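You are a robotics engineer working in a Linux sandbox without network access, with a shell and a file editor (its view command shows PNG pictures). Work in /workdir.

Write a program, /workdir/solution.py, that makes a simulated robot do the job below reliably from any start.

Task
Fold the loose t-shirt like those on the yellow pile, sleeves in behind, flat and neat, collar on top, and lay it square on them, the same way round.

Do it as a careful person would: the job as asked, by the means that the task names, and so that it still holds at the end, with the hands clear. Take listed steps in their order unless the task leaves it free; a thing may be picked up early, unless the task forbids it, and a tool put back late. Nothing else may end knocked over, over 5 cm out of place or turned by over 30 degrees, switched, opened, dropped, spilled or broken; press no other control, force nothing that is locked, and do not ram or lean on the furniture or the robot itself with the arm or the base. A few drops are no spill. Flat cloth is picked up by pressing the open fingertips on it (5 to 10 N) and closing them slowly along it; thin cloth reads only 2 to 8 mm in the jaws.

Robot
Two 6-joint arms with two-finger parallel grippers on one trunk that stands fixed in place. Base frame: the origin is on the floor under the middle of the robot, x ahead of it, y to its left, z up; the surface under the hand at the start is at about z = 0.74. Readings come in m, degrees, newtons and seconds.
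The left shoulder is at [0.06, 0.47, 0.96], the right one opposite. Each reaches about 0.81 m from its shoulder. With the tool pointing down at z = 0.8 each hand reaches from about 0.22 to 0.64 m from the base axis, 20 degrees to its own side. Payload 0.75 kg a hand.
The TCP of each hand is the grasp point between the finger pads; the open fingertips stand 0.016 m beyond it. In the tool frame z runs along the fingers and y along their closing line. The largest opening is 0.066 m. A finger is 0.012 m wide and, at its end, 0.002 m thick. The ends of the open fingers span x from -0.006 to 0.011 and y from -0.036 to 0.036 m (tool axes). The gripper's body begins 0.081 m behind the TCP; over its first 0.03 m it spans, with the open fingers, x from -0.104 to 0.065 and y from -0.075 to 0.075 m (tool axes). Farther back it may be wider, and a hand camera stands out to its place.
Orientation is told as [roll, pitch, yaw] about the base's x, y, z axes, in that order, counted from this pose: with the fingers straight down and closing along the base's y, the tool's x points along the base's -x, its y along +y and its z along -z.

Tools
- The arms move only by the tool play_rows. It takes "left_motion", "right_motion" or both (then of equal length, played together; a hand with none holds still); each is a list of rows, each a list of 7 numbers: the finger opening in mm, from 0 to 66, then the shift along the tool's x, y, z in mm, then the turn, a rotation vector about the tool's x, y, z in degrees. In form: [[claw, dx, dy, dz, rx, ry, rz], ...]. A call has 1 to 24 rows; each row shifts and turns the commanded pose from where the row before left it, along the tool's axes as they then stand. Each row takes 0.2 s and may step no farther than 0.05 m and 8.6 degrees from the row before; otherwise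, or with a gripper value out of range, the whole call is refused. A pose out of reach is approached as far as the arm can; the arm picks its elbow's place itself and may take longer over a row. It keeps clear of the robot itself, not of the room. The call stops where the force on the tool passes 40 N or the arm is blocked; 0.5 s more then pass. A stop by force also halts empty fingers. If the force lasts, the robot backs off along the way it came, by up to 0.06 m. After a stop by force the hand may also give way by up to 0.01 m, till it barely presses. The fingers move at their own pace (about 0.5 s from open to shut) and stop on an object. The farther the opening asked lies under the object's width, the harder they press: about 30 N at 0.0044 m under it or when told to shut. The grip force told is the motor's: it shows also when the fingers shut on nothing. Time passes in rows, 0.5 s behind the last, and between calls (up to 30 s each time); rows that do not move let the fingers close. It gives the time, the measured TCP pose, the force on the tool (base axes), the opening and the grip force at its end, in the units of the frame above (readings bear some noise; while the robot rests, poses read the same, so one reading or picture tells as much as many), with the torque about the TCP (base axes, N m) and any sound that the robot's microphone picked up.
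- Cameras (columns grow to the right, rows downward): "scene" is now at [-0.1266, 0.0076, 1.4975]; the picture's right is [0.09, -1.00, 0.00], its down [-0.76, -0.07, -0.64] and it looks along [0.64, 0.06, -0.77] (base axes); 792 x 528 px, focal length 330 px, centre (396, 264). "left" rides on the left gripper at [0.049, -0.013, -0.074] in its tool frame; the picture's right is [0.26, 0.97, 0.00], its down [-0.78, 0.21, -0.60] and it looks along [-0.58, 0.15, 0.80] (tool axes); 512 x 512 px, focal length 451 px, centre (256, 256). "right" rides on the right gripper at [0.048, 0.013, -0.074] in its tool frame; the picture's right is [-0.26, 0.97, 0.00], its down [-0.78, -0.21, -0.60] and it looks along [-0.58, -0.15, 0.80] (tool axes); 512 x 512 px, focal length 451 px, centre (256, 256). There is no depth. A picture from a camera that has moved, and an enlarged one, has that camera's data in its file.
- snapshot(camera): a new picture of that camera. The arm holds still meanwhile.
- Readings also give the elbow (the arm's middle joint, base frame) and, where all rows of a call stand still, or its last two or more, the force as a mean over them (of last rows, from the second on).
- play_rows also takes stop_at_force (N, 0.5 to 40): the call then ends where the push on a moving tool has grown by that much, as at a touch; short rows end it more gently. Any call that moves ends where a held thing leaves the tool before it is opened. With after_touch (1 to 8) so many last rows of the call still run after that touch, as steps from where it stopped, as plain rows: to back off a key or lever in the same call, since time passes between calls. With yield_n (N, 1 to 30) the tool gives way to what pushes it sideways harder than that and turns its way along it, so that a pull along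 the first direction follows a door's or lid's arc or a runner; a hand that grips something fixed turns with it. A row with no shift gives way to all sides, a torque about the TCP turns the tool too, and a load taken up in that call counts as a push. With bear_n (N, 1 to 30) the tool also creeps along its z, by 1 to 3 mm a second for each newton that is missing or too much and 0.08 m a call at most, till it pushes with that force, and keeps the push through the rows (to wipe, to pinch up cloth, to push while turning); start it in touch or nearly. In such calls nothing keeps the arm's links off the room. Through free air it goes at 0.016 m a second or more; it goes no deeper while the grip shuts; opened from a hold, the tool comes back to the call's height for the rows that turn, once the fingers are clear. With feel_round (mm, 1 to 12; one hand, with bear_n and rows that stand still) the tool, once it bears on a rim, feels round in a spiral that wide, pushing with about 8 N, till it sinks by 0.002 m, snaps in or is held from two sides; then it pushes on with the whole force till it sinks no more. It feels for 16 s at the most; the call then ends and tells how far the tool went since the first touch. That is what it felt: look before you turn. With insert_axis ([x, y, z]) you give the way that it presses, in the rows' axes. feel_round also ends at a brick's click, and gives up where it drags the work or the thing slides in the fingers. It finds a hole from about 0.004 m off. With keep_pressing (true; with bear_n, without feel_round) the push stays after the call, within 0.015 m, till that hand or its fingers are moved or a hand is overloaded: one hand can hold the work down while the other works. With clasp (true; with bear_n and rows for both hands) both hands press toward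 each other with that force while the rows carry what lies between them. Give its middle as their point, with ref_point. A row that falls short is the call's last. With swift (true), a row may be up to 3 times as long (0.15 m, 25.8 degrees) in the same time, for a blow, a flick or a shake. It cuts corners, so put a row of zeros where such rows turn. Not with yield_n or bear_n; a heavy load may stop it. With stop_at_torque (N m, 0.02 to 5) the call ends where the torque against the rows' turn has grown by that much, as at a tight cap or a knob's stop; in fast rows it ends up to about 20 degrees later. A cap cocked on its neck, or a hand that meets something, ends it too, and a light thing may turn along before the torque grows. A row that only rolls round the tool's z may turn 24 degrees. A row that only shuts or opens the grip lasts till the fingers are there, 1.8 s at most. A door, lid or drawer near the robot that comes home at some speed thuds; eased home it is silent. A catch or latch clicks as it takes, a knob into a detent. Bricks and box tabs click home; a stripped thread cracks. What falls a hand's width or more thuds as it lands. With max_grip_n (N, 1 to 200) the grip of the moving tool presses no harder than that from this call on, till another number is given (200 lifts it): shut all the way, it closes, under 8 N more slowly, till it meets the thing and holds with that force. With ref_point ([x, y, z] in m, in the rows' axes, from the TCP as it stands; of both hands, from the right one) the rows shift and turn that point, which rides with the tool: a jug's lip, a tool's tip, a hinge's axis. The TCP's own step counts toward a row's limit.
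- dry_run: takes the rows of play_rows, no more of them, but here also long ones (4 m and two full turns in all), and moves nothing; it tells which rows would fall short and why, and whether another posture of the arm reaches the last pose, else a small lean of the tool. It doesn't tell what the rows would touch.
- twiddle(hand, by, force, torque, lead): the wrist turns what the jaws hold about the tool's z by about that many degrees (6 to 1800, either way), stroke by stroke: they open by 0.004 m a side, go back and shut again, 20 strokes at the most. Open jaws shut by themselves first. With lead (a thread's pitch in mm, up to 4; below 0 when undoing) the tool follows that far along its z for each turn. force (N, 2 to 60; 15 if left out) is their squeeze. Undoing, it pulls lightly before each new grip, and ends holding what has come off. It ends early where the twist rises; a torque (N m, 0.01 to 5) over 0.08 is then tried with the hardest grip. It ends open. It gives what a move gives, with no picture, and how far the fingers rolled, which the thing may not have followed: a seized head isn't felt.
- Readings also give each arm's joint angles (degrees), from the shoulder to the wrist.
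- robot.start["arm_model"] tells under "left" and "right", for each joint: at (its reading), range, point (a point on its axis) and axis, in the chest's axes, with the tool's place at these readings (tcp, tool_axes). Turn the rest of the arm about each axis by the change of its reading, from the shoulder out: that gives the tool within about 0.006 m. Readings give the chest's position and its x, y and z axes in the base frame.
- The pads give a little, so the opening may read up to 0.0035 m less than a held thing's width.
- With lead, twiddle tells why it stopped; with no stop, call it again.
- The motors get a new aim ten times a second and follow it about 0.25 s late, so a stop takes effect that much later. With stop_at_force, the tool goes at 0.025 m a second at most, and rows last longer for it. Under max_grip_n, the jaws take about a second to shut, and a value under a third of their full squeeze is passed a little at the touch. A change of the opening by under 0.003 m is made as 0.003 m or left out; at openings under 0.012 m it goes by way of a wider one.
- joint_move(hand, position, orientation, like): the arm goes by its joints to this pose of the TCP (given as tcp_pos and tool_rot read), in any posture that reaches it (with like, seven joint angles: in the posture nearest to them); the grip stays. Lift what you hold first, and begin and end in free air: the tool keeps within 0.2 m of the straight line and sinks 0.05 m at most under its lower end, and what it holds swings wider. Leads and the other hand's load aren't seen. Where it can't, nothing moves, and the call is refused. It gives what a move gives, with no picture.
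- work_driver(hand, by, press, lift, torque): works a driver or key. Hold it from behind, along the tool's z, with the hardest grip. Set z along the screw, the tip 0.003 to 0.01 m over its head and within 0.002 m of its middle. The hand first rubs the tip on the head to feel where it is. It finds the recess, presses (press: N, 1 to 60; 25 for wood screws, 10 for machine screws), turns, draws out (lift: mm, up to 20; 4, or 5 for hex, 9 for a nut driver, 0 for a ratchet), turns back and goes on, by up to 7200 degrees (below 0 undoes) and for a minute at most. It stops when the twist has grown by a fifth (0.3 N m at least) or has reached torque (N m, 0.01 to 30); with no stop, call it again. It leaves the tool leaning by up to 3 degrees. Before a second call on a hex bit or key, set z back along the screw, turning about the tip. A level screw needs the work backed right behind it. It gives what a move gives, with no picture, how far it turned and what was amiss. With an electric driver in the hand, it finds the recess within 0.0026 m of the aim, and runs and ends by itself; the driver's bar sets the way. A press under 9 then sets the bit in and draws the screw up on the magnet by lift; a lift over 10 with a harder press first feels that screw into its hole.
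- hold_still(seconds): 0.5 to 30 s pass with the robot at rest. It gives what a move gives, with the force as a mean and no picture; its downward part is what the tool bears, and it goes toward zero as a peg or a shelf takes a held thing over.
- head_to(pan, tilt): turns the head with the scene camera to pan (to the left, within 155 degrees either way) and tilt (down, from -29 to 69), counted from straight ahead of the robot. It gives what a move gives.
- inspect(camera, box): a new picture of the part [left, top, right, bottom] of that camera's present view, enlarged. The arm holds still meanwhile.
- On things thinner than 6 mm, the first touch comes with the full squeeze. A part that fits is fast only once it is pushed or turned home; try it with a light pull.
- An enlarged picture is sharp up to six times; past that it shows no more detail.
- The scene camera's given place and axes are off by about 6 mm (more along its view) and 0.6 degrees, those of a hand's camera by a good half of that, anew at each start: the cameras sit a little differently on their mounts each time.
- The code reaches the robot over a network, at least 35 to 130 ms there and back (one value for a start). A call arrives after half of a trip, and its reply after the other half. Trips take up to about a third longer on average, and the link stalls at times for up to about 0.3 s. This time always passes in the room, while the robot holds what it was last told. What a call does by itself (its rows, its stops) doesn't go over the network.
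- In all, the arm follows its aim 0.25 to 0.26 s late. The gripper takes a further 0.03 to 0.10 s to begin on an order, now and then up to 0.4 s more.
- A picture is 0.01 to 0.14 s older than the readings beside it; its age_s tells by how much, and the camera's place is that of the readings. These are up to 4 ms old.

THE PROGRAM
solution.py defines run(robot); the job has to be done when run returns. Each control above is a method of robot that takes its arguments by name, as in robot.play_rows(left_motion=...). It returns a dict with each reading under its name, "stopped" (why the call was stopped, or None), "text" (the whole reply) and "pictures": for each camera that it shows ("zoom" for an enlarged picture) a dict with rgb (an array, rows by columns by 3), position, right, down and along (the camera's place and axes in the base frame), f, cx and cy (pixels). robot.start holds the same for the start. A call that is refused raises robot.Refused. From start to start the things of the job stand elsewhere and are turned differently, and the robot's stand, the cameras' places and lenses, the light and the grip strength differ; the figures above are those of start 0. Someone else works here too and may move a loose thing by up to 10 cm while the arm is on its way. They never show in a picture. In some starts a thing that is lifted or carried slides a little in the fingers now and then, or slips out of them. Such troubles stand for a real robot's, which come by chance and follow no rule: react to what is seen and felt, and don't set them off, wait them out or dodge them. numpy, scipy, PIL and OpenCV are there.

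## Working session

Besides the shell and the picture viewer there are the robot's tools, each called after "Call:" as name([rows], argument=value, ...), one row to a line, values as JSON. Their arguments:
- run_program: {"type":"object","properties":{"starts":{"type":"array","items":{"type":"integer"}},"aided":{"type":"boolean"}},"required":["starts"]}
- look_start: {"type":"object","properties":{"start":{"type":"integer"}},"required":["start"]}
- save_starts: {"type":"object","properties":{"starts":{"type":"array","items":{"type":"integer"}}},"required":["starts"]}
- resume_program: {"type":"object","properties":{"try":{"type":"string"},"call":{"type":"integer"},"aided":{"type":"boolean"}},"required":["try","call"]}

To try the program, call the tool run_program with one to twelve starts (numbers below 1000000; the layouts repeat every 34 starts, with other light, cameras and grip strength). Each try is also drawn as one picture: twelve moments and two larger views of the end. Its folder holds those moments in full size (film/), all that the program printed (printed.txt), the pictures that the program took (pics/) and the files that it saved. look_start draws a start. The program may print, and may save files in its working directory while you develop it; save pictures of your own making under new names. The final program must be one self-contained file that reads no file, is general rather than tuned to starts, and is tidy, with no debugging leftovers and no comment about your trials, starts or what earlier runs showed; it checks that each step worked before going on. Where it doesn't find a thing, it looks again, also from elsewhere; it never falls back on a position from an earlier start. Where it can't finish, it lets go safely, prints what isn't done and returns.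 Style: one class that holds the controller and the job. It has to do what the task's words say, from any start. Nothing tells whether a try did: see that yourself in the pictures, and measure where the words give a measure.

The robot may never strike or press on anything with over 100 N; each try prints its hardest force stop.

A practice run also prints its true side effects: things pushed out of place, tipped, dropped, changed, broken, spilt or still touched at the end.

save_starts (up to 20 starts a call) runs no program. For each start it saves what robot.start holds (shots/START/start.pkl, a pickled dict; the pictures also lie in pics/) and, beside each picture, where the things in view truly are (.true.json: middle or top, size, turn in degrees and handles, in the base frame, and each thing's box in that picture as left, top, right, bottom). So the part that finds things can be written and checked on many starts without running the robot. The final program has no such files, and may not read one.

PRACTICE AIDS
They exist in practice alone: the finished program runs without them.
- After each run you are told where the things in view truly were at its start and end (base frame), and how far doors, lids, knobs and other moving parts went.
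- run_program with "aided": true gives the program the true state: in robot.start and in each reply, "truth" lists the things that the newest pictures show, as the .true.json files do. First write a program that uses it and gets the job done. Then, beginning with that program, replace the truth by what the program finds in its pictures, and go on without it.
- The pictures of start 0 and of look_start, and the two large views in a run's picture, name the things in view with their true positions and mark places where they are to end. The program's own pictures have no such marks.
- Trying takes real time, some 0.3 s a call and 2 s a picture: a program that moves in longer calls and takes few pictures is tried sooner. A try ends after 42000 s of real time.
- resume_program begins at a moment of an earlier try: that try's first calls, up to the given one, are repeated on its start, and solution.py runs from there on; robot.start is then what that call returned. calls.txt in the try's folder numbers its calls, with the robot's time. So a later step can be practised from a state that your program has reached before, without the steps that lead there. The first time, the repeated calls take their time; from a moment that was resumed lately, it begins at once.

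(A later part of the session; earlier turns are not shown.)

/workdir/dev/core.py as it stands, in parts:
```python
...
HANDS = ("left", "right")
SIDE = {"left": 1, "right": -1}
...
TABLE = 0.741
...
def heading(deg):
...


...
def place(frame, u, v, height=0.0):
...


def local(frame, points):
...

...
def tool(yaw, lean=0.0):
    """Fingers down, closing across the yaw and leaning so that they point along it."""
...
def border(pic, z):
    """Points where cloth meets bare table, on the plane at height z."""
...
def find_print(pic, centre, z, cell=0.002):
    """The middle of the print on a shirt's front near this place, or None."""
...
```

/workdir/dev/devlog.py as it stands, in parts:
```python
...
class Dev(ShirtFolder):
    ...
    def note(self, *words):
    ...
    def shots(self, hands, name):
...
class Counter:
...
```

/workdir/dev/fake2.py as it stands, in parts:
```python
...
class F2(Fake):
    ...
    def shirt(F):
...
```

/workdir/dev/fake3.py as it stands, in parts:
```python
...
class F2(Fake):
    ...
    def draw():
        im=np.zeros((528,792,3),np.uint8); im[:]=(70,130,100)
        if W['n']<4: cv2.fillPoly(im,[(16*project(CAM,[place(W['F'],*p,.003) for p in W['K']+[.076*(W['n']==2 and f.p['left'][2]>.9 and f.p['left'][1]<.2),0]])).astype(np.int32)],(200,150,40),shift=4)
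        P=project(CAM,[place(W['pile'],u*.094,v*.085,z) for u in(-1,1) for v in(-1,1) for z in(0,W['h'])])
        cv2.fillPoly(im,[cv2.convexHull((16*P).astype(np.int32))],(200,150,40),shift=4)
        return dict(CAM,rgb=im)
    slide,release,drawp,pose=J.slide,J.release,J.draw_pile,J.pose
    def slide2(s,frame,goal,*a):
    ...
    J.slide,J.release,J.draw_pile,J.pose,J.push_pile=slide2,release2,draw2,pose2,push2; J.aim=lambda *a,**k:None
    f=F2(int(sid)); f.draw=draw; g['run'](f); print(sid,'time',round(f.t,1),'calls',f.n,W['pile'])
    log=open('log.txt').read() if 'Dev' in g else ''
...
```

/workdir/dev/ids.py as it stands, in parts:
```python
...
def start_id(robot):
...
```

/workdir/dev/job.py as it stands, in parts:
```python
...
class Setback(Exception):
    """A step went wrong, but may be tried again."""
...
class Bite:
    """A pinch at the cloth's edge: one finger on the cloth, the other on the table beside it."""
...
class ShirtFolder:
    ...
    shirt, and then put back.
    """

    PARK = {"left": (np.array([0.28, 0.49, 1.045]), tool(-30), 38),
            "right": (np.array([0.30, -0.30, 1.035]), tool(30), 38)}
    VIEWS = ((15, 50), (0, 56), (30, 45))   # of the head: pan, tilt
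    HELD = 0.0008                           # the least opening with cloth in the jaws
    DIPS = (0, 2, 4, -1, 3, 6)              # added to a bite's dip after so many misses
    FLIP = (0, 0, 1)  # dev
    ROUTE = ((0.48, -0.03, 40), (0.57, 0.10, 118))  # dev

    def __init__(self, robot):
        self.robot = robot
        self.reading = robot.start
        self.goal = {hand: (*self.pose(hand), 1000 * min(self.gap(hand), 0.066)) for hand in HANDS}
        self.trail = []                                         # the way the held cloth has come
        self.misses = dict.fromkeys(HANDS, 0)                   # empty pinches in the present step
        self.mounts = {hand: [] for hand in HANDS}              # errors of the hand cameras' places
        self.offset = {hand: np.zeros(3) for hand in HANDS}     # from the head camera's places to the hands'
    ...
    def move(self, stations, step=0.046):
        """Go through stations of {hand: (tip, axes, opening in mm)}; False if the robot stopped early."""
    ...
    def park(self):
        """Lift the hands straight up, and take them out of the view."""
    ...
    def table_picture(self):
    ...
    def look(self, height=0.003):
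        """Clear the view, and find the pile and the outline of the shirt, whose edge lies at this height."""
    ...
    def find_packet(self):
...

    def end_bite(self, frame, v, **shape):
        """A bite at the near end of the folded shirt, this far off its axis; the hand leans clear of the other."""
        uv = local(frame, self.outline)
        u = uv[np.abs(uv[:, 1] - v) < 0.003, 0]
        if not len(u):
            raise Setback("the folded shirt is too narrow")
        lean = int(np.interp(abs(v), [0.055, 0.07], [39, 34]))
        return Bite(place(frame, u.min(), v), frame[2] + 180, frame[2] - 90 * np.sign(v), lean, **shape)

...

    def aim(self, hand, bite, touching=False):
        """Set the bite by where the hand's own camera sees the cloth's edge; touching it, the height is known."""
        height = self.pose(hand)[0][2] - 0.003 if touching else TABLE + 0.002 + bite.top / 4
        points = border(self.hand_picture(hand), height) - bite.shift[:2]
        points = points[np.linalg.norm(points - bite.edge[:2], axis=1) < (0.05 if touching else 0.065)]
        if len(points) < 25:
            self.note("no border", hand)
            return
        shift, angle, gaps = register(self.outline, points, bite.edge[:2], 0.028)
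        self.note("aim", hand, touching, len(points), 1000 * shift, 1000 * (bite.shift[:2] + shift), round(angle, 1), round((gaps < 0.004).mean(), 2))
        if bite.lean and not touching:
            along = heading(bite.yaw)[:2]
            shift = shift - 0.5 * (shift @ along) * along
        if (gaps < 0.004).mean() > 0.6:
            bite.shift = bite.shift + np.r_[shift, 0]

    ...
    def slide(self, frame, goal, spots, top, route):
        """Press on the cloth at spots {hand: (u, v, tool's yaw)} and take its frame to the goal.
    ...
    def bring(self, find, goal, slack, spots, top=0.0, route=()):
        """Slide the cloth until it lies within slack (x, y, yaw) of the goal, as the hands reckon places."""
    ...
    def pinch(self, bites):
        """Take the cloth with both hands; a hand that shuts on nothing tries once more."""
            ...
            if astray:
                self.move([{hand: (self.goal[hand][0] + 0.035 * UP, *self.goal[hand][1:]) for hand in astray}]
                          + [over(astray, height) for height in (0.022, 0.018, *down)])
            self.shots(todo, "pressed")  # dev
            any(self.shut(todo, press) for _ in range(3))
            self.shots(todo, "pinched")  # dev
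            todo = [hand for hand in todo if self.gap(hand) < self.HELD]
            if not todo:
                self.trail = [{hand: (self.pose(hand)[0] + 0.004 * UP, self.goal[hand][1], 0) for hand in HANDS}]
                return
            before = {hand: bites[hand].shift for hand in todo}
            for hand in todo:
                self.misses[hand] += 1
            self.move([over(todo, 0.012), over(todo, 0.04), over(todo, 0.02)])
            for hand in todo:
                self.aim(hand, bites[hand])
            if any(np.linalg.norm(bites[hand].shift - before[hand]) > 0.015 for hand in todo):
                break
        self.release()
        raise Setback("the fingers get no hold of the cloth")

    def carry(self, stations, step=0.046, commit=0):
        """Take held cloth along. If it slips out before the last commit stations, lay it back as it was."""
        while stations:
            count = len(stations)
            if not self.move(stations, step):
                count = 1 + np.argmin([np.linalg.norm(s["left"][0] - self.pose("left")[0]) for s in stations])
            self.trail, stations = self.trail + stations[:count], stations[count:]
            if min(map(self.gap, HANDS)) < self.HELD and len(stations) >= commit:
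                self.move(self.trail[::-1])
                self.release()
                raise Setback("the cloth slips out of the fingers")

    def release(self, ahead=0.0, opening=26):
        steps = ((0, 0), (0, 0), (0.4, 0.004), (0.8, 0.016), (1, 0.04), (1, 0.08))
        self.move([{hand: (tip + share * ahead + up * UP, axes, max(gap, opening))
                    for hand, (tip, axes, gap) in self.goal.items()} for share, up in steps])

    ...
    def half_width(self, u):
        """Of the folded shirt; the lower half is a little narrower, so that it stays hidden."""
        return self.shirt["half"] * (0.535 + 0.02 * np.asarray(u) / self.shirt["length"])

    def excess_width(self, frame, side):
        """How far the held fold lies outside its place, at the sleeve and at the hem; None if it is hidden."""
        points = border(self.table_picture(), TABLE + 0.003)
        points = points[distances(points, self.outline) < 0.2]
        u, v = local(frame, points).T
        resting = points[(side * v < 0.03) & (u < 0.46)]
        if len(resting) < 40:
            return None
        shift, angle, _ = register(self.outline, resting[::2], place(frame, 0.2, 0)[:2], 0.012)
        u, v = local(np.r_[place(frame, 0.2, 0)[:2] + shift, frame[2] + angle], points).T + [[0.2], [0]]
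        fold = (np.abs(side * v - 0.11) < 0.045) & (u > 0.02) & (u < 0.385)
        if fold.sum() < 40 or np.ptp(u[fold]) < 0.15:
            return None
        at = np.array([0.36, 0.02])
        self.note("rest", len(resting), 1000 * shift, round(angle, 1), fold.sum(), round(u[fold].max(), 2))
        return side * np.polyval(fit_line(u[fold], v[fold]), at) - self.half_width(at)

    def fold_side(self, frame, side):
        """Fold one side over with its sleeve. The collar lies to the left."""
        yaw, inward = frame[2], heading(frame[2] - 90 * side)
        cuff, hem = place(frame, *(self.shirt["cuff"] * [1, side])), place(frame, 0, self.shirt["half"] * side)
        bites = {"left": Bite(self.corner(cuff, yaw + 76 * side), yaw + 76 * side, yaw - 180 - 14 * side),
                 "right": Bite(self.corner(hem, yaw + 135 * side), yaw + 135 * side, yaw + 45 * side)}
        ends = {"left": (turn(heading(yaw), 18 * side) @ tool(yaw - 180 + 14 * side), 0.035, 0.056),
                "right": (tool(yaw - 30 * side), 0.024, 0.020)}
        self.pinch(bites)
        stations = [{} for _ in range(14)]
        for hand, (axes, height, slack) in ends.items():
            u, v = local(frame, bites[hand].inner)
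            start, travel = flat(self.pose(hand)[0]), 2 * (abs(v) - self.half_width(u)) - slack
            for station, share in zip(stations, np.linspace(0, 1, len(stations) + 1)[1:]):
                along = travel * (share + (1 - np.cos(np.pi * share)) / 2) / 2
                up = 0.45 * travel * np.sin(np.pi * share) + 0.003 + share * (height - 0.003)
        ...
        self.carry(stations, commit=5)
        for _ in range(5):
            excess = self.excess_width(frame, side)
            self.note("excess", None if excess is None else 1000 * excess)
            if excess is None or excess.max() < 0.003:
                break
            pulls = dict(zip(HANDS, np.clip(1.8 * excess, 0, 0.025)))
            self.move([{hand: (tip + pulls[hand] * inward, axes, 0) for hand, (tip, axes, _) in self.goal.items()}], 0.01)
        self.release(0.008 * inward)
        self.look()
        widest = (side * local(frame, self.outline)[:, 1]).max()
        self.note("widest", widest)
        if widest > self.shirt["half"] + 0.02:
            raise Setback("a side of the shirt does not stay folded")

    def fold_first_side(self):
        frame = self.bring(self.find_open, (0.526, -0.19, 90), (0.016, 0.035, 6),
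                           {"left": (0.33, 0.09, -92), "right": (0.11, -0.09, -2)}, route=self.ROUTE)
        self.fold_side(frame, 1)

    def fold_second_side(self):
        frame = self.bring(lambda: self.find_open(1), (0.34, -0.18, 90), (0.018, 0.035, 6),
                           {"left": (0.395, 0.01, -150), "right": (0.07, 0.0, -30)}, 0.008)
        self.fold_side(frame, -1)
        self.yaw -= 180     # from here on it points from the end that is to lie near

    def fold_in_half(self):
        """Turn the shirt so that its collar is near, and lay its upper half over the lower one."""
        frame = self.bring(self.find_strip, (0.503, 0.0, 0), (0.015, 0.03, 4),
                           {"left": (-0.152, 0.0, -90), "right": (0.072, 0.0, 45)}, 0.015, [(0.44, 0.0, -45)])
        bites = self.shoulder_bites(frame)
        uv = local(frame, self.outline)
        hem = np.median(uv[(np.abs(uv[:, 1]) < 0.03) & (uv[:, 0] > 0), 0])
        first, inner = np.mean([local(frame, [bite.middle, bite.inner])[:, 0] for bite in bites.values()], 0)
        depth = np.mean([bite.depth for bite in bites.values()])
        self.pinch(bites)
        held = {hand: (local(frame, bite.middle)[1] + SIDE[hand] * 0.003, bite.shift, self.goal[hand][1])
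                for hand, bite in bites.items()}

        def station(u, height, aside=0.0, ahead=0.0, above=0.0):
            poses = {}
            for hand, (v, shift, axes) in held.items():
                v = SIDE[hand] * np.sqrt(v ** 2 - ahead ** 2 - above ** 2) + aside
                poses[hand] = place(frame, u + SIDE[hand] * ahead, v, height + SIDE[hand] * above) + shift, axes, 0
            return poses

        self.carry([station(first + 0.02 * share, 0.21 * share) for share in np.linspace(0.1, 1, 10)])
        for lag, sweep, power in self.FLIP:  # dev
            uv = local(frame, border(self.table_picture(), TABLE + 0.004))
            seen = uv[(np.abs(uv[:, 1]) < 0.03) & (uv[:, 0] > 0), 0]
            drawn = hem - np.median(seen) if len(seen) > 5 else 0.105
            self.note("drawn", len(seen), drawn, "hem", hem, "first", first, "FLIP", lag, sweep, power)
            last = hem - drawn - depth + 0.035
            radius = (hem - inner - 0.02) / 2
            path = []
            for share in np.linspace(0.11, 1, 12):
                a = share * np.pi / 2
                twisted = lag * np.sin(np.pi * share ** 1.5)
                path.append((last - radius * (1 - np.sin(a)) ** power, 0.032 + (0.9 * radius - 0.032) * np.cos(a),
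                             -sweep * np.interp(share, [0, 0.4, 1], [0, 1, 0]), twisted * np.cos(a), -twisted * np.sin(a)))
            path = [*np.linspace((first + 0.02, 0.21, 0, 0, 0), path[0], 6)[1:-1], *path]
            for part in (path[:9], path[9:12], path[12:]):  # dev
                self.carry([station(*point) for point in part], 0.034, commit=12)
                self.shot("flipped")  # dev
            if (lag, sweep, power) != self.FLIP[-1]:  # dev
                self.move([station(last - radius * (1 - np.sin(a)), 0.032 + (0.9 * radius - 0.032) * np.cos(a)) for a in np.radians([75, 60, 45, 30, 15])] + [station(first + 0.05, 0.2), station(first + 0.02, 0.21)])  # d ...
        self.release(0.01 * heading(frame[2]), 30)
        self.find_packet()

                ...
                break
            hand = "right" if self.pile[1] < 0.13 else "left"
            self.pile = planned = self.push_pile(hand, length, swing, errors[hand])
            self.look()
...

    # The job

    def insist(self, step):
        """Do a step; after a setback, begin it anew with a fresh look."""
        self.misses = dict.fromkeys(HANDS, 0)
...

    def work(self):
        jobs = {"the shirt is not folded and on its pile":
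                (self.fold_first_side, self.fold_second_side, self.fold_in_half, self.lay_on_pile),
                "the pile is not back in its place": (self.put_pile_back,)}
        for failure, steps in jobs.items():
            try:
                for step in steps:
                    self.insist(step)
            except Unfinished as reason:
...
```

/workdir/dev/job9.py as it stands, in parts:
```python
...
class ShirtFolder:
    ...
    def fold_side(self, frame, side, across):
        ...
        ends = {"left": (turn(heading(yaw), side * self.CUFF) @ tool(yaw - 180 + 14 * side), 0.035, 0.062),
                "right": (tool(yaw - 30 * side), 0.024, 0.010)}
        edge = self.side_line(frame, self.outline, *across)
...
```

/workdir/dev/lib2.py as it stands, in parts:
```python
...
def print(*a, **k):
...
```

```bash
cd /workdir/dev; cp job.py job10.py; cp core.py core10.py; python3 - <<'E'
s=open('job.py').read()
def rep(a,b,n=1):
    global s
    assert s.count(a)>=1,a
    s=s.replace(a,b)
rep('''    FLIP = (0, 0, 1)  # dev
    ROUTE = ((0.48, -0.03, 40), (0.57, 0.10, 118))  # dev
''','''    GRIP = (0.035, 0.046)  # dev
''')
rep('''"right": (0.11, -0.09, -2)}, route=self.ROUTE)''','''"right": (0.11, -0.09, -2)},
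                           route=[(0.48, -0.03, 40), (0.57, 0.10, 118)])''')
rep("np.ptp(u[fold]) < 0.15","np.ptp(u[fold]) < 0.08")
rep("0.035, 0.056),","0.035, 0.046),"); rep("0.024, 0.020)}","0.024, 0.010)}")
rep("(0.535 + 0.02 *","(0.525 + 0.025 *")
rep('''        self.fold_side(frame, -1)
        self.yaw -= 180     # from here on it points from the end that is to lie near
''','''        self.fold_side(frame, -1)
''')
rep("self.goal[hand][1], 0) for hand in HANDS}]","self.goal[hand][1], 0) for hand in bites}]")
rep('''        self.release()
        raise Setback("the fingers get''','''        self.release(bites)
        raise Setback("the fingers get''')
rep("if min(map(self.gap, HANDS)) < self.HELD and","if min(map(self.gap, self.trail[0])) < self.HELD and")
rep('''                self.release()
                raise Setback("the cloth slips''','''                self.release(self.trail[0])
                raise Setback("the cloth slips''')
rep("def release(self, ahead=0.0, opening=26):","def release(self, hands, ahead=0.0, opening=26):")
rep("for hand, (tip, axes, gap) in self.goal.items()} for share, up in steps])","for hand, (tip, axes, gap) in self.goal.items() if hand in hands} for share, up in steps])")
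rep("self.release(0.008 * inward)","self.release(HANDS, 0.008 * inward)")
a=s.index("    def end_bite("); b=s.index("    def aim(")
s=s[:a]+'''    def near_edge(self, frame, v):
        """The point of the folded shirt's near end that lies this far off its axis."""
        uv = local(frame, self.outline)
        u = uv[np.abs(uv[:, 1] - v) < 0.003, 0]
        if not len(u):
            raise Setback("the folded shirt is too narrow")
        return place(frame, u.min(), v)

'''+s[b:]
a=s.index("    def fold_in_half("); b=s.index("    # The job")
s=s[:a]+'''    def fold_in_half(self):
        """Turn the shirt so that its hem is near, and lay its lower half over the sleeves."""
        frame = self.bring(self.find_strip, (0.495, 0.0, 0), (0.015, 0.03, 7),
                           {"left": (0.08, 0.0, -45), "right": (-0.152, 0.0, 90)}, 0.015, [(0.44, 0.0, 40)])
        bites = {hand: Bite(self.near_edge(frame, 0.06 * s), frame[2] + 180, frame[2] - 90 * s, 37, top=0.006, dip=0.5)
                 for hand, s in SIDE.items()}
        first = np.mean([local(frame, bite.middle)[0] for bite in bites.values()])
        collar = local(frame, self.outline)[:, 0].max()
        self.pinch(bites)
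        axes = {hand: self.goal[hand][1] for hand in HANDS}

        def station(u, height):
            return {hand: (place(frame, u, 0.063 * s, height) + bites[hand].shift, axes[hand], 0)
                    for hand, s in SIDE.items()}

        def extent(height):
            """Where the cloth on the table begins and ends, along its axis."""
            u, v = local(frame, border(self.table_picture(), TABLE + height)).T
            u = u[(np.abs(v) < 0.07) & (u > first) & (u < collar + 0.02)]
            return np.percentile(u, [4, 99]) if len(u) > 30 else None

        self.carry([station(first + 0.02 * share, 0.2 * share) for share in np.linspace(0.1, 1, 10)])
        seen = extent(0.004)
        self.note("drawn", collar, seen)
        collar = collar - 0.09 if seen is None else seen[1]
        last = collar - 0.062
        path = [(last - 0.19 * (1 - np.sin(a)), 0.04 + 0.135 * np.cos(a)) for a in np.radians(np.linspace(15, 90, 11))]
        path = [*np.linspace((first + 0.02, 0.2), path[0], 5)[1:-1], *path]
        self.carry([station(*point) for point in path], 0.034, commit=5)
        for _ in range(2):
            seen = extent(0.012)
            self.note("length", seen, None if seen is None else collar - seen[0])
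            excess = 0.0 if seen is None else collar - seen[0] - 0.51 * self.shirt["length"]
            if excess < 0.003:
                break
            last += min(1.8 * excess, 0.02)
            self.move([station(last, 0.04)], 0.01)
        self.release(HANDS, 0.01 * heading(frame[2]), 30)
        self.find_packet()

    # Stacking

    def lay_on_pile(self):
        """Lift the folded shirt by its fold, turn it round, and draw it over the pile from the collar's end."""
        frame = self.find_packet()
        pile, top = self.pile, self.size[2]
        length = np.ptp(local(frame, self.outline)[:, 0])
        depth, width = self.GRIP
        bite = Bite(self.near_edge(frame, 0.0), frame[2] + 180, frame[2] + 90, depth=depth, width=width, top=0.022,
                    dip=0.6)
        first = local(frame, bite.middle)[0]
        self.note("packet", length, "mark", find_print(self.pic, pile, TABLE + top))
        self.pinch({"left": bite})

        def station(at, u, height, yaw):
            return {"left": (place(at, u, 0.0, height) + bite.shift, tool(yaw), 0)}

        self.carry([station(frame, first + 0.14 * (1 - np.cos(a)), 0.235 * np.sin(a), bite.yaw)
                    for a in np.radians(np.linspace(8, 48, 5))], 0.025)
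        self.shot("lift")  # dev
        self.carry([station(frame, first + 0.1 * (1 - np.cos(a)), 0.235 * np.sin(a), bite.yaw)
                    for a in np.radians(np.linspace(58, 90, 4))], 0.025)
        self.shot("hang")  # dev
        start, end, yaw = place(frame, first + 0.1, 0), place(pile, 0.15, 0), pile[2] - 90
        way = [station(np.r_[start[:2] + share * (end - start)[:2], 0], 0, 0.235 + top * min(1, 3 * share),
                       bite.yaw + share * (yaw - bite.yaw)) for share in np.linspace(0, 1, 23)[1:]]
        self.carry(way)
        self.shot("hang")  # dev
        last = depth / 2 - length / 2
        self.carry([station(pile, u, top + height, yaw) for u, height in ((0.14, 0.165), (0.07, 0.15), (0.0, 0.115))], 0.018)
        self.shot("over")  # dev
        self.move([station(pile, u, top + height, yaw) for u, height in ((-0.05, 0.07), (last + 0.01, 0.04), (last, 0.028))], 0.014)
        self.shot("over")  # dev
        self.release(["left"], -0.008 * heading(pile[2]), 36)
        self.stacked = True
        self.stage = "P"; self.look()  # dev
        self.move([{"left": (place(pile, -0.1, 0, top + 0.2), tool(pile[2]), 60)}]); self.shots(["left"], "top")  # dev

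'''+s[b:]
a=s.index("    def work(self):")
s=s[:a]+'''    def work(self):
        try:
            for step in (self.fold_first_side, self.fold_second_side, self.fold_in_half, self.lay_on_pile):
                self.insist(step)
        except Unfinished as reason:
            print(f"Not done: the shirt is not folded and on its pile, as {reason}.")
        self.park()
'''
open('job.py','w').write(s)
E
cat > e11.py <<'E'
def run(robot):
    sid = start_id(robot); job = Dev(Counter(robot))
    job.GRIP = ((0.035, 0.046), (0.05, 0.062), (0.025, 0.038))[sid % 3]
    job.note('start', sid, job.GRIP)
    try: job.work()
    except Exception: job.note(traceback.format_exc())
E
cat core.py job.py devlog.py ids.py e11.py > ../solution.py
python3 - <<'E'
s=open('fake3.py').read()
a=s.index("    slide,release,drawp,pose"); b=s.index("    f=F2(int(sid))")
s=s[:a]+'''    slide,release=J.slide,J.release
    def slide2(s,frame,goal,*a):
        slide(s,frame,goal,*a); uv=local(frame,W['F']); e=rng.normal(size=3)*[.006,.01,3]
        W['F']=np.r_[place(goal+e,*uv)[:2],W['F'][2]+goal[2]+e[2]-frame[2]]
    def release2(s,*a):
        release(s,*a); W['n']+=1; K=W['K']=W['K'].copy()
        if W['n']==1: K[:,1]=np.minimum(K[:,1],.094)
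        if W['n']==2: K[:,1]=np.maximum(K[:,1],-.094)
        if W['n']==3: K[:,0]=np.maximum(K[:,0],.22)-.09
        if W['n']==4: W['h']=.085
    J.slide,J.release=slide2,release2; J.aim=lambda *a,**k:None
'''+s[b:]
s=s.replace("+[.076*(W['n']==2","+[-.09*(W['n']==2").replace("f.p['left'][2]>.9 and f.p['left'][1]<.2","f.st['left_finger_gap']<.01 and f.p['left'][2]>.77 and f.p['left'][1]<.2")
open('fake3.py','w').write(s)
E
python3 fake3.py 9 2>&1 | head -30; tail -42 /tmp/fk/log.txt | grep -v -E "truth|piles|^pile"| cut -c1-170; HOME_POSE='[0.505,0.516,5.]' python3 fake3.py 10 2>&1 | head -30;  HOME_POSE='[0.39,0.45,-20.]' python3 fake3.py 11 2>&1 | head
```

```text
  table right [ 0.633 -0.059  0.746] 0.741
  table right [ 0.635 -0.058  0.746] 0.739
  table right [ 0.634 -0.061  0.746] 0.743
9 time 125.1 calls 95 [ 0.5   0.45 22.  ]

length [0.115 0.13 ] 0.022435161069067774
  #69 n=6 l:[0.583 0.063 0.861] e=[0 0 0] F=[0 0 0] g=30.0 r:[ 0.581 -0.063  0.861] e=[0 0 0] F=[0 0 0] g=30.0 
  #70 n=13 l:[0.28  0.49  1.045] e=[0 0 0] F=[0 0 0] g=38.0 r:[ 0.3   -0.3    1.035] e=[0 0 0] F=[0 0 0] g=38.0 
== v37 Hlook call=71 t=92 real=2
folded [ 0.51   0.001 -1.029] [-110.    92.4 -110.9  -92.4  110.5  -92.6  110.4   92.6]
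#### step lay_on_pile
  #72 n=2 l:[0.28  0.49  1.045] e=[0 0 0] F=[0 0 0] g=38.0 r:[ 0.3   -0.3    1.035] e=[0 0 0] F=[0 0 0] g=38.0 
== v38 Llook call=73 t=93 real=3
folded [ 0.51   0.001 -1.029] [-110.    92.4 -110.9  -92.4  110.5  -92.6  110.4   92.6]
packet 0.22655233695934668 mark None
  #74 n=16 l:[0.411 0.003 0.783] e=[0 0 0] F=[0 0 0] g=46.0 
== v39 Lhover call=75 t=97 real=3
moved 0 949
  #76 n=5 l:[0.408 0.007 0.733] e=[0 0 0] F=[0 0 0] g=46.0 
  #78 n=10 l:[0.408 0.007 0.722] e=[0 0 0] F=[0 0 0] g=3.5 
  #80 n=11 l:[0.458 0.002 0.916] e=[0 0 0] F=[0 0 0] g=3.5 
== v42 Llift call=81 t=104 real=3
  #82 n=5 l:[0.511 0.001 0.976] e=[0 0 0] F=[0 0 0] g=3.5 
== v43 Lhang call=83 t=106 real=3
  #84 n=22 l:[0.64  0.506 1.039] e=[0 0 0] F=[0 0 0] g=3.5 
== v44 Lhang call=85 t=111 real=3
  #86 n=13 l:[0.501 0.451 0.919] e=[0 0 0] F=[0 0 0] g=3.5 
== v45 Lover call=87 t=114 real=3
  #88 n=11 l:[0.412 0.415 0.832] e=[0 0 0] F=[0 0 0] g=3.5 
== v46 Lover call=89 t=117 real=3
  #90 n=6 l:[0.404 0.412 0.912] e=[0 0 0] F=[0 0 0] g=36.0 
  #91 n=6 l:[0.28  0.49  1.045] e=[0 0 0] F=[0 0 0] g=38.0 r:[ 0.3   -0.3    1.035] e=[0 0 0] F=[0 0 0] g=38.0 
== v47 Plook call=92 t=121 real=3
  #93 n=7 l:[0.408 0.413 1.004] e=[0 0 0] F=[0 0 0] g=60.0 
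  #95 n=8 l:[0.28  0.49  1.045] e=[0 0 0] F=[0 0 0] g=38.0 r:[ 0.3   -0.3    1.035] e=[0 0 0] F=[0 0 0] g=38.0 
  table right [ 0.633 -0.059  0.746] 0.741
  table right [ 0.635 -0.058  0.746] 0.739
  table right [ 0.634 -0.061  0.746] 0.743
10 time 125.5 calls 95 [0.505 0.516 5.   ]

  table right [ 0.633 -0.059  0.746] 0.741
  table right [ 0.635 -0.058  0.746] 0.739
  table right [ 0.634 -0.061  0.746] 0.743
  platform 13 0.188 {'left': array([0.263, 0.146, 0.777]), 'right': array([ 0.367, -0.176,  0.777])}
  platform 15 0.185 {'left': array([0.26 , 0.15 , 0.749]), 'right': array([ 0.363, -0.179,  0.749])}
  platform 18 0.185 {'left': array([0.26, 0.15, 0.74]), 'right': array([ 0.363, -0.179,  0.74 ])}
11 time 129.0 calls 96 [  0.39   0.45 -20.  ]
```

Call:
run_program(starts=[9,12,14,16,17,19,0,1,2,3,4,8], aided=true)

```text
start 9: the program ran to its end; ended at 149 s after 108 calls; force stops 0; side effects: none; picture: runs/012_start9/film.png
truly, at the start (base frame, m): loose t-shirt middle [0.479, 0.049, 0.742], its own corners (two of the hem, then the upper outer ends) [[0.263, -0.138, 0.742], [0.234, 0.194, 0.742], [0.572, 0.31, 0.743], [0.616, -0.193, 0.743]], the middle of its top edge [0.681, 0.066, 0.742], 100% lying open; folded t-shirt middle [0.433, 0.446, 0.792], turned -80.0 degrees; folded t-shirt middle [0.44, 0.445, 0.771], turned -79.0 degrees; folded t-shirt middle [0.444, 0.452, 0.75], turned -81.0 degrees
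truly, at the end (base frame, m): loose t-shirt middle [0.445, 0.447, 0.819], its own corners (two of the hem, then the upper outer ends) [[0.546, 0.471, 0.798], [0.515, 0.367, 0.804], [0.495, 0.447, 0.827], [0.51, 0.508, 0.804]], the middle of its top edge [0.537, 0.445, 0.804], 27% lying open; folded t-shirt middle [0.433, 0.446, 0.792], turned -80.0 degrees; folded t-shirt middle [0.44, 0.445, 0.771], turned -79.0 degrees; watch strap box middle [0.328, -0.442, 0.748], turned -86.0 degrees; folded t-shirt middle [0.444, 0.452, 0.75], turned -81.0 degrees; earphone box middle [0.428, -0.442, 0.748], turned -95.0 degrees; kraft mailer left inner wall middle [0.343, -0.587, 0.741], turned to 0.0 degrees (shut 90.0, open 0.0); kraft mailer left wall top middle [0.343, -0.618, 0.741], turned to 0.0 degrees (shut 90.0, open 0.0)
truly, parts that move: kraft mailer left inner wall turns from 90 (shut) to 0 (open) degrees: 0 at the start, 0 to 0 on the way, 0 at the end; kraft mailer left wall top turns from 90 (shut) to 0 (open) degrees: 0 at the start, 0 to 0 on the way, 0 at the end

start 12: the program ran to its end; ended at 165 s after 112 calls; force stops 0; side effects: none; picture: runs/012_start12/film.png
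truly, at the start (base frame, m): loose t-shirt middle [0.479, 0.049, 0.742], its own corners (two of the hem, then the upper outer ends) [[0.263, -0.138, 0.742], [0.234, 0.194, 0.742], [0.572, 0.31, 0.743], [0.616, -0.193, 0.743]], the middle of its top edge [0.681, 0.066, 0.742], 100% lying open; watch strap box middle [0.328, -0.442, 0.748], turned -86.0 degrees; earphone box middle [0.428, -0.442, 0.748], turned -95.0 degrees
truly, at the end (base frame, m): loose t-shirt middle [0.5, 0.514, 0.824], its own corners (two of the hem, then the upper outer ends) [[0.568, 0.534, 0.804], [0.53, 0.516, 0.804], [0.577, 0.545, 0.829], [0.582, 0.474, 0.805]], the middle of its top edge [0.588, 0.502, 0.809], 22% lying open; folded t-shirt middle [0.494, 0.508, 0.792], turned -89.0 degrees; watch strap box middle [0.328, -0.442, 0.748], turned -86.0 degrees; folded t-shirt middle [0.501, 0.503, 0.771], turned -87.0 degrees; earphone box middle [0.428, -0.442, 0.748], turned -95.0 degrees; folded t-shirt middle [0.504, 0.507, 0.75], turned -90.0 degrees; kraft mailer left inner wall middle [0.343, -0.587, 0.741], turned to 0.0 degrees (shut 90.0, open 0.0)
truly, parts that move: kraft mailer left inner wall turns from 90 (shut) to 0 (open) degrees: 0 at the start, 0 to 0 on the way, 0 at the end; kraft mailer left wall top turns from 90 (shut) to 0 (open) degrees: 0 at the start, 0 to 0 on the way, 0 at the end

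start 14: the program ran to its end; ended at 176 s after 113 calls; force stops 0; side effects: none; picture: runs/012_start14/film.png
truly, at the start (base frame, m): loose t-shirt middle [0.479, 0.049, 0.742], its own corners (two of the hem, then the upper outer ends) [[0.263, -0.138, 0.742], [0.234, 0.194, 0.742], [0.572, 0.31, 0.743], [0.616, -0.193, 0.743]], the middle of its top edge [0.681, 0.066, 0.742], 100% lying open; folded t-shirt middle [0.424, 0.467, 0.792], turned -88.0 degrees; folded t-shirt middle [0.43, 0.462, 0.771], turned -87.0 degrees; folded t-shirt middle [0.435, 0.466, 0.75], turned -90.0 degrees
truly, at the end (base frame, m): loose t-shirt middle [0.44, 0.534, 0.806], its own corners (two of the hem, then the upper outer ends) [[0.474, 0.481, 0.804], [0.501, 0.455, 0.804], [0.501, 0.552, 0.819], [0.485, 0.602, 0.741]], the middle of its top edge [0.524, 0.476, 0.804], 26% lying open; folded t-shirt middle [0.424, 0.467, 0.792], turned -88.0 degrees; folded t-shirt middle [0.43, 0.462, 0.771], turned -87.0 degrees; watch strap box middle [0.328, -0.442, 0.748], turned -86.0 degrees; folded t-shirt middle [0.435, 0.466, 0.75], turned -90.0 degrees; earphone box middle [0.428, -0.442, 0.748], turned -95.0 degrees; kraft mailer left inner wall middle [0.343, -0.587, 0.741], turned to 0.0 degrees (shut 90.0, open 0.0); kraft mailer left wall top middle [0.343, -0.618, 0.741], turned to 0.0 degrees (shut 90.0, open 0.0)
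truly, parts that move: kraft mailer left inner wall turns from 90 (shut) to 0 (open) degrees: 0 at the start, 0 to 0 on the way, 0 at the end; kraft mailer left wall top turns from 90 (shut) to 0 (open) degrees: 0 at the start, 0 to 0 on the way, 0 at the end

start 16: the program ran to its end; ended at 154 s after 105 calls; force stops 0; side effects: none; picture: runs/012_start16/film.png
truly, at the start (base frame, m): loose t-shirt middle [0.479, 0.049, 0.742], its own corners (two of the hem, then the upper outer ends) [[0.263, -0.138, 0.742], [0.234, 0.194, 0.742], [0.572, 0.31, 0.743], [0.616, -0.193, 0.743]], the middle of its top edge [0.681, 0.066, 0.742], 100% lying open; folded t-shirt middle [0.48, 0.451, 0.792], turned -77.0 degrees; folded t-shirt middle [0.487, 0.449, 0.771], turned -76.0 degrees; folded t-shirt middle [0.491, 0.457, 0.75], turned -78.0 degrees; watch strap box middle [0.328, -0.442, 0.748], turned -86.0 degrees; earphone box middle [0.428, -0.442, 0.748], turned -95.0 degrees
truly, at the end (base frame, m): loose t-shirt middle [0.444, 0.409, 0.814], its own corners (two of the hem, then the upper outer ends) [[0.519, 0.475, 0.807], [0.555, 0.343, 0.748], [0.463, 0.431, 0.832], [0.489, 0.38, 0.808]], the middle of its top edge [0.541, 0.443, 0.812], 25% lying open; folded t-shirt middle [0.48, 0.451, 0.792], turned -77.0 degrees; watch strap box middle [0.328, -0.442, 0.748], turned -86.0 degrees; folded t-shirt middle [0.487, 0.449, 0.771], turned -76.0 degrees; earphone box middle [0.428, -0.442, 0.748], turned -95.0 degrees; folded t-shirt middle [0.491, 0.457, 0.75], turned -78.0 degrees; kraft mailer left inner wall middle [0.343, -0.587, 0.741], turned to 0.0 degrees (shut 90.0, open 0.0); kraft mailer left wall top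 middle [0.343, -0.618, 0.741], turned to 0.0 degrees (shut 90.0, open 0.0)
truly, parts that move: kraft mailer left inner wall turns from 90 (shut) to 0 (open) degrees: 0 at the start, 0 to 0 on the way, 0 at the end; kraft mailer left wall top turns from 90 (shut) to 0 (open) degrees: 0 at the start, 0 to 0 on the way, 0 at the end

start 17: the program ran to its end; ended at 167 s after 117 calls; force stops 0; side effects: none; picture: runs/012_start17/film.png
truly, at the start (base frame, m): loose t-shirt middle [0.479, 0.049, 0.742], its own corners (two of the hem, then the upper outer ends) [[0.263, -0.138, 0.742], [0.234, 0.194, 0.742], [0.572, 0.31, 0.743], [0.616, -0.193, 0.743]], the middle of its top edge [0.681, 0.066, 0.742], 100% lying open; folded t-shirt middle [0.386, 0.476, 0.792], turned -89.0 degrees; folded t-shirt middle [0.393, 0.47, 0.771], turned -88.0 degrees; folded t-shirt middle [0.395, 0.475, 0.75], turned -91.0 degrees
truly, at the end (base frame, m): loose t-shirt middle [0.384, 0.464, 0.824], its own corners (two of the hem, then the upper outer ends) [[0.447, 0.479, 0.807], [0.458, 0.383, 0.803], [0.489, 0.422, 0.811], [0.441, 0.444, 0.803]], the middle of its top edge [0.46, 0.436, 0.804], 25% lying open; folded t-shirt middle [0.386, 0.476, 0.792], turned -89.0 degrees; folded t-shirt middle [0.393, 0.47, 0.771], turned -88.0 degrees; folded t-shirt middle [0.395, 0.475, 0.75], turned -91.0 degrees; watch strap box middle [0.328, -0.442, 0.748], turned -86.0 degrees; earphone box middle [0.428, -0.442, 0.748], turned -95.0 degrees; kraft mailer left inner wall middle [0.343, -0.587, 0.741], turned to 0.0 degrees (shut 90.0, open 0.0); kraft mailer left wall top middle [0.343, -0.618, 0.741], turned to 0.0 degrees (shut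 90.0, open 0.0)
truly, parts that move: kraft mailer left inner wall turns from 90 (shut) to 0 (open) degrees: 0 at the start, 0 to 0 on the way, 0 at the end; kraft mailer left wall top turns from 90 (shut) to 0 (open) degrees: 0 at the start, 0 to 0 on the way, 0 at the end

start 19: the program ran to its end; ended at 169 s after 106 calls; force stops 0; side effects: none; picture: runs/012_start19/film.png
truly, at the start (base frame, m): loose t-shirt middle [0.479, 0.049, 0.742], its own corners (two of the hem, then the upper outer ends) [[0.263, -0.138, 0.742], [0.234, 0.194, 0.742], [0.572, 0.31, 0.743], [0.616, -0.193, 0.743]], the middle of its top edge [0.681, 0.066, 0.742], 100% lying open; folded t-shirt middle [0.501, 0.451, 0.792], turned -68.0 degrees; folded t-shirt middle [0.507, 0.443, 0.771], turned -67.0 degrees; folded t-shirt middle [0.51, 0.453, 0.75], turned -69.0 degrees; watch strap box middle [0.328, -0.442, 0.748], turned -86.0 degrees; earphone box middle [0.428, -0.442, 0.748], turned -95.0 degrees
truly, at the end (base frame, m): loose t-shirt middle [0.475, 0.442, 0.821], its own corners (two of the hem, then the upper outer ends) [[0.551, 0.492, 0.811], [0.572, 0.432, 0.821], [0.522, 0.456, 0.82], [0.509, 0.403, 0.813]], the middle of its top edge [0.565, 0.492, 0.808], 23% lying open; watch strap box middle [0.328, -0.442, 0.748], turned -86.0 degrees; folded t-shirt middle [0.501, 0.451, 0.792], turned -68.0 degrees; earphone box middle [0.428, -0.442, 0.748], turned -95.0 degrees; folded t-shirt middle [0.507, 0.443, 0.771], turned -67.0 degrees; folded t-shirt middle [0.51, 0.453, 0.75], turned -69.0 degrees; kraft mailer left inner wall middle [0.343, -0.587, 0.741], turned to 0.0 degrees (shut 90.0, open 0.0); kraft mailer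 left wall top middle [0.343, -0.618, 0.741], turned to 0.0 degrees (shut 90.0, open 0.0)
truly, parts that move: kraft mailer left inner wall turns from 90 (shut) to 0 (open) degrees: 0 at the start, 0 to 0 on the way, 0 at the end; kraft mailer left wall top turns from 90 (shut) to 0 (open) degrees: 0 at the start, 0 to 0 on the way, 0 at the end

start 0: the program ran to its end; ended at 175 s after 106 calls; force stops 0; side effects: none; picture: runs/012_start0/film.png
truly, at the start (base frame, m): loose t-shirt middle [0.479, 0.049, 0.742], its own corners (two of the hem, then the upper outer ends) [[0.263, -0.138, 0.742], [0.234, 0.194, 0.742], [0.572, 0.31, 0.743], [0.616, -0.193, 0.743]], the middle of its top edge [0.681, 0.066, 0.742], 100% lying open; folded t-shirt middle [0.484, 0.467, 0.792], turned -77.0 degrees; folded t-shirt middle [0.49, 0.464, 0.771], turned -76.0 degrees
truly, at the end (base frame, m): loose t-shirt middle [0.493, 0.453, 0.82], its own corners (two of the hem, then the upper outer ends) [[0.565, 0.507, 0.808], [0.541, 0.414, 0.814], [0.612, 0.417, 0.795], [0.523, 0.423, 0.813]], the middle of its top edge [0.581, 0.441, 0.804], 26% lying open; folded t-shirt middle [0.484, 0.467, 0.792], turned -77.0 degrees; watch strap box middle [0.328, -0.442, 0.748], turned -86.0 degrees; folded t-shirt middle [0.49, 0.464, 0.771], turned -76.0 degrees; earphone box middle [0.428, -0.442, 0.748], turned -95.0 degrees; folded t-shirt middle [0.494, 0.473, 0.75], turned -78.0 degrees; kraft mailer left inner wall middle [0.343, -0.587, 0.741], turned to 0.0 degrees (shut 90.0, open 0.0); kraft mailer left wall top middle [0.343, -0.618, 0.741], turned to 0.0 degrees (shut 90.0, open 0.0)
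truly, parts that move: kraft mailer left inner wall turns from 90 (shut) to 0 (open) degrees: 0 at the start, 0 to 0 on the way, 0 at the end; kraft mailer left wall top turns from 90 (shut) to 0 (open) degrees: 0 at the start, 0 to 0 on the way, 0 at the end

start 1: the program ran to its end; ended at 175 s after 109 calls; force stops 0; side effects: none; picture: runs/012_start1/film.png
truly, at the start (base frame, m): loose t-shirt middle [0.479, 0.049, 0.742], its own corners (two of the hem, then the upper outer ends) [[0.263, -0.138, 0.742], [0.234, 0.194, 0.742], [0.572, 0.31, 0.743], [0.616, -0.193, 0.743]], the middle of its top edge [0.681, 0.066, 0.742], 100% lying open; folded t-shirt middle [0.481, 0.433, 0.792], turned -86.0 degrees; folded t-shirt middle [0.487, 0.43, 0.771], turned -85.0 degrees; watch strap box middle [0.328, -0.442, 0.748], turned -86.0 degrees; earphone box middle [0.428, -0.442, 0.748], turned -95.0 degrees; folded t-shirt middle [0.493, 0.434, 0.75], turned -88.0 degrees
truly, at the end (base frame, m): loose t-shirt middle [0.466, 0.424, 0.821], its own corners (two of the hem, then the upper outer ends) [[0.57, 0.502, 0.811], [0.528, 0.388, 0.822], [0.502, 0.438, 0.843], [0.506, 0.384, 0.83]], the middle of its top edge [0.555, 0.447, 0.806], 24% lying open; watch strap box middle [0.328, -0.442, 0.748], turned -86.0 degrees; folded t-shirt middle [0.481, 0.433, 0.792], turned -86.0 degrees; folded t-shirt middle [0.487, 0.43, 0.771], turned -85.0 degrees; earphone box middle [0.428, -0.442, 0.748], turned -95.0 degrees; folded t-shirt middle [0.493, 0.434, 0.75], turned -88.0 degrees; kraft mailer left inner wall middle [0.343, -0.587, 0.741], turned to 0.0 degrees (shut 90.0, open 0.0)
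truly, parts that move: kraft mailer left inner wall turns from 90 (shut) to 0 (open) degrees: 0 at the start, 0 to 0 on the way, 0 at the end; kraft mailer left wall top turns from 90 (shut) to 0 (open) degrees: 0 at the start, 0 to 0 on the way, 0 at the end

start 2: the program ran to its end; ended at 171 s after 106 calls; force stops 0; side effects: none; picture: runs/012_start2/film.png
truly, at the start (base frame, m): loose t-shirt middle [0.479, 0.049, 0.742], its own corners (two of the hem, then the upper outer ends) [[0.263, -0.138, 0.742], [0.234, 0.194, 0.742], [0.572, 0.31, 0.743], [0.616, -0.193, 0.743]], the middle of its top edge [0.681, 0.066, 0.742], 100% lying open; folded t-shirt middle [0.478, 0.44, 0.792], turned -89.0 degrees; folded t-shirt middle [0.485, 0.434, 0.771], turned -88.0 degrees; watch strap box middle [0.328, -0.442, 0.748], turned -86.0 degrees; earphone box middle [0.428, -0.442, 0.748], turned -95.0 degrees; folded t-shirt middle [0.487, 0.438, 0.75], turned -91.0 degrees
truly, at the end (base frame, m): loose t-shirt middle [0.515, 0.466, 0.828], its own corners (two of the hem, then the upper outer ends) [[0.606, 0.445, 0.778], [0.571, 0.415, 0.81], [0.59, 0.453, 0.835], [0.567, 0.409, 0.806]], the middle of its top edge [0.618, 0.437, 0.842], 21% lying open; folded t-shirt middle [0.478, 0.44, 0.792], turned -89.0 degrees; watch strap box middle [0.328, -0.442, 0.748], turned -86.0 degrees; folded t-shirt middle [0.485, 0.434, 0.771], turned -88.0 degrees; earphone box middle [0.428, -0.442, 0.748], turned -95.0 degrees; folded t-shirt middle [0.487, 0.438, 0.75], turned -91.0 degrees; kraft mailer left inner wall middle [0.343, -0.587, 0.741], turned to 0.0 degrees (shut 90.0, open 0.0); kraft mailer left wall top middle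 [0.343, -0.618, 0.741], turned to 0.0 degrees (shut 90.0, open 0.0)
truly, parts that move: kraft mailer left inner wall turns from 90 (shut) to 0 (open) degrees: 0 at the start, 0 to 0 on the way, 0 at the end; kraft mailer left wall top turns from 90 (shut) to 0 (open) degrees: 0 at the start, 0 to 0 on the way, 0 at the end

start 3: the program ran to its end; ended at 164 s after 105 calls; force stops 0; side effects: none; picture: runs/012_start3/film.png
truly, at the start (base frame, m): loose t-shirt middle [0.479, 0.049, 0.742], its own corners (two of the hem, then the upper outer ends) [[0.263, -0.138, 0.742], [0.234, 0.194, 0.742], [0.572, 0.31, 0.743], [0.616, -0.193, 0.743]], the middle of its top edge [0.681, 0.066, 0.742], 100% lying open; folded t-shirt middle [0.472, 0.479, 0.792], turned -103.0 degrees; folded t-shirt middle [0.473, 0.466, 0.771], turned -102.0 degrees
truly, at the end (base frame, m): loose t-shirt middle [0.464, 0.456, 0.819], its own corners (two of the hem, then the upper outer ends) [[0.56, 0.484, 0.812], [0.529, 0.354, 0.79], [0.549, 0.387, 0.803], [0.48, 0.39, 0.815]], the middle of its top edge [0.564, 0.441, 0.804], 25% lying open; folded t-shirt middle [0.472, 0.479, 0.792], turned -103.0 degrees; watch strap box middle [0.328, -0.442, 0.748], turned -86.0 degrees; folded t-shirt middle [0.473, 0.466, 0.771], turned -102.0 degrees; earphone box middle [0.428, -0.442, 0.748], turned -95.0 degrees; folded t-shirt middle [0.48, 0.472, 0.75], turned -105.0 degrees; kraft mailer left inner wall middle [0.343, -0.587, 0.741], turned to 0.0 degrees (shut 90.0, open 0.0); kraft mailer left wall top middle [0.343, -0.618, 0.741], turned to 0.0 degrees (shut 90.0, open 0.0)
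truly, parts that move: kraft mailer left inner wall turns from 90 (shut) to 0 (open) degrees: 0 at the start, 0 to 0 on the way, 0 at the end; kraft mailer left wall top turns from 90 (shut) to 0 (open) degrees: 0 at the start, 0 to 0 on the way, 0 at the end

start 4: the program ran to its end; ended at 201 s after 128 calls; force stops 0; side effects: none; picture: runs/012_start4/film.png
truly, at the start (base frame, m): loose t-shirt middle [0.479, 0.049, 0.742], its own corners (two of the hem, then the upper outer ends) [[0.263, -0.138, 0.742], [0.234, 0.194, 0.742], [0.572, 0.31, 0.743], [0.616, -0.193, 0.743]], the middle of its top edge [0.681, 0.066, 0.742], 100% lying open; folded t-shirt middle [0.431, 0.459, 0.792], turned -110.0 degrees; folded t-shirt middle [0.431, 0.45, 0.771], turned -108.0 degrees; folded t-shirt middle [0.438, 0.456, 0.75], turned -111.0 degrees
truly, at the end (base frame, m): loose t-shirt middle [0.406, 0.466, 0.82], its own corners (two of the hem, then the upper outer ends) [[0.507, 0.479, 0.812], [0.487, 0.392, 0.808], [0.438, 0.444, 0.826], [0.418, 0.405, 0.821]], the middle of its top edge [0.507, 0.435, 0.81], 24% lying open; folded t-shirt middle [0.431, 0.459, 0.792], turned -110.0 degrees; folded t-shirt middle [0.431, 0.45, 0.771], turned -108.0 degrees; watch strap box middle [0.328, -0.442, 0.748], turned -86.0 degrees; folded t-shirt middle [0.438, 0.456, 0.75], turned -111.0 degrees; earphone box middle [0.428, -0.442, 0.748], turned -95.0 degrees; kraft mailer left inner wall middle [0.343, -0.587, 0.741], turned to 0.0 degrees (shut 90.0, open 0.0); kraft mailer left wall top middle [0.343, -0.618, 0.741], turned to 0.0 degrees (shut 90.0, open 0.0)
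truly, parts that move: kraft mailer left inner wall turns from 90 (shut) to 0 (open) degrees: 0 at the start, 0 to 0 on the way, 0 at the end; kraft mailer left wall top turns from 90 (shut) to 0 (open) degrees: 0 at the start, 0 to 0 on the way, 0 at the end

start 8: the program ran to its end; ended at 176 s after 106 calls; force stops 0; side effects: none; picture: runs/012_start8/film.png
truly, at the start (base frame, m): loose t-shirt middle [0.479, 0.049, 0.742], its own corners (two of the hem, then the upper outer ends) [[0.263, -0.137, 0.742], [0.234, 0.194, 0.742], [0.572, 0.31, 0.743], [0.616, -0.193, 0.743]], the middle of its top edge [0.681, 0.066, 0.742], 100% lying open; folded t-shirt middle [0.478, 0.449, 0.792], turned -75.0 degrees; folded t-shirt middle [0.484, 0.445, 0.771], turned -74.0 degrees; folded t-shirt middle [0.488, 0.455, 0.75], turned -77.0 degrees; earphone box middle [0.428, -0.442, 0.748], turned -95.0 degrees; watch strap box middle [0.328, -0.442, 0.748], turned -86.0 degrees
truly, at the end (base frame, m): loose t-shirt middle [0.476, 0.425, 0.819], its own corners (two of the hem, then the upper outer ends) [[0.549, 0.48, 0.812], [0.59, 0.379, 0.794], [0.494, 0.469, 0.828], [0.526, 0.404, 0.817]], the middle of its top edge [0.579, 0.448, 0.804], 26% lying open; folded t-shirt middle [0.478, 0.449, 0.792], turned -75.0 degrees; watch strap box middle [0.328, -0.442, 0.748], turned -86.0 degrees; folded t-shirt middle [0.484, 0.445, 0.771], turned -74.0 degrees; earphone box middle [0.428, -0.442, 0.748], turned -95.0 degrees; folded t-shirt middle [0.488, 0.455, 0.75], turned -77.0 degrees; kraft mailer left inner wall middle [0.343, -0.587, 0.741], turned to 0.0 degrees (shut 90.0, open 0.0)
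truly, parts that move: kraft mailer left inner wall turns from 90 (shut) to 0 (open) degrees: 0 at the start, 0 to 0 on the way, 0 at the end; kraft mailer left wall top turns from 90 (shut) to 0 (open) degrees: 0 at the start, 0 to 0 on the way, 0 at the end
```

```bash
cd /workdir/dev; python3 rows.py 012 260 0,1,2,9,14,19 Hlook:1@0.27 Llook:0@0.16 Llift:0@0.47,0,0.85,0.2 Lhang:0@0.51,0,0.88,0.2 Lhang:1@0.2 Lover:0@0.2 Plook:0@0.17 7 && echo ok
```

```text
Traceback (most recent call last):
  File "/workdir/dev/rows.py", line 18, in <module>
    ims.append(bright(im)); names.append(f"{s} {f.split('/')[-1][:-4]}")
               ~~~~~~^^^^
  File "/workdir/dev/show.py", line 12, in bright
    g=np.clip(190/max(np.percentile(im[...,0],97),1),0.8,2.0)
                      ~~~~~~~~~~~~~^^^^^^^^^^^^^^
    return _quantile_unchecked(
        a, q, axis, out, overwrite_input, method, keepdims, weights)
    return _ureduce(a,
                    func=_quantile_ureduce_func,
    ...<5 lines>...
                    overwrite_input=overwrite_input,
                    method=method)
    r = func(a, **kwargs)
    result = _quantile(arr,
                       quantiles=q,
    ...<2 lines>...
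                       out=out,
                       weights=wgt)
    previous = arr[previous_indexes]
               ~~~^^^^^^^^^^^^^^^^^^
IndexError: index 0 is out of bounds for axis 0 with size 0
```

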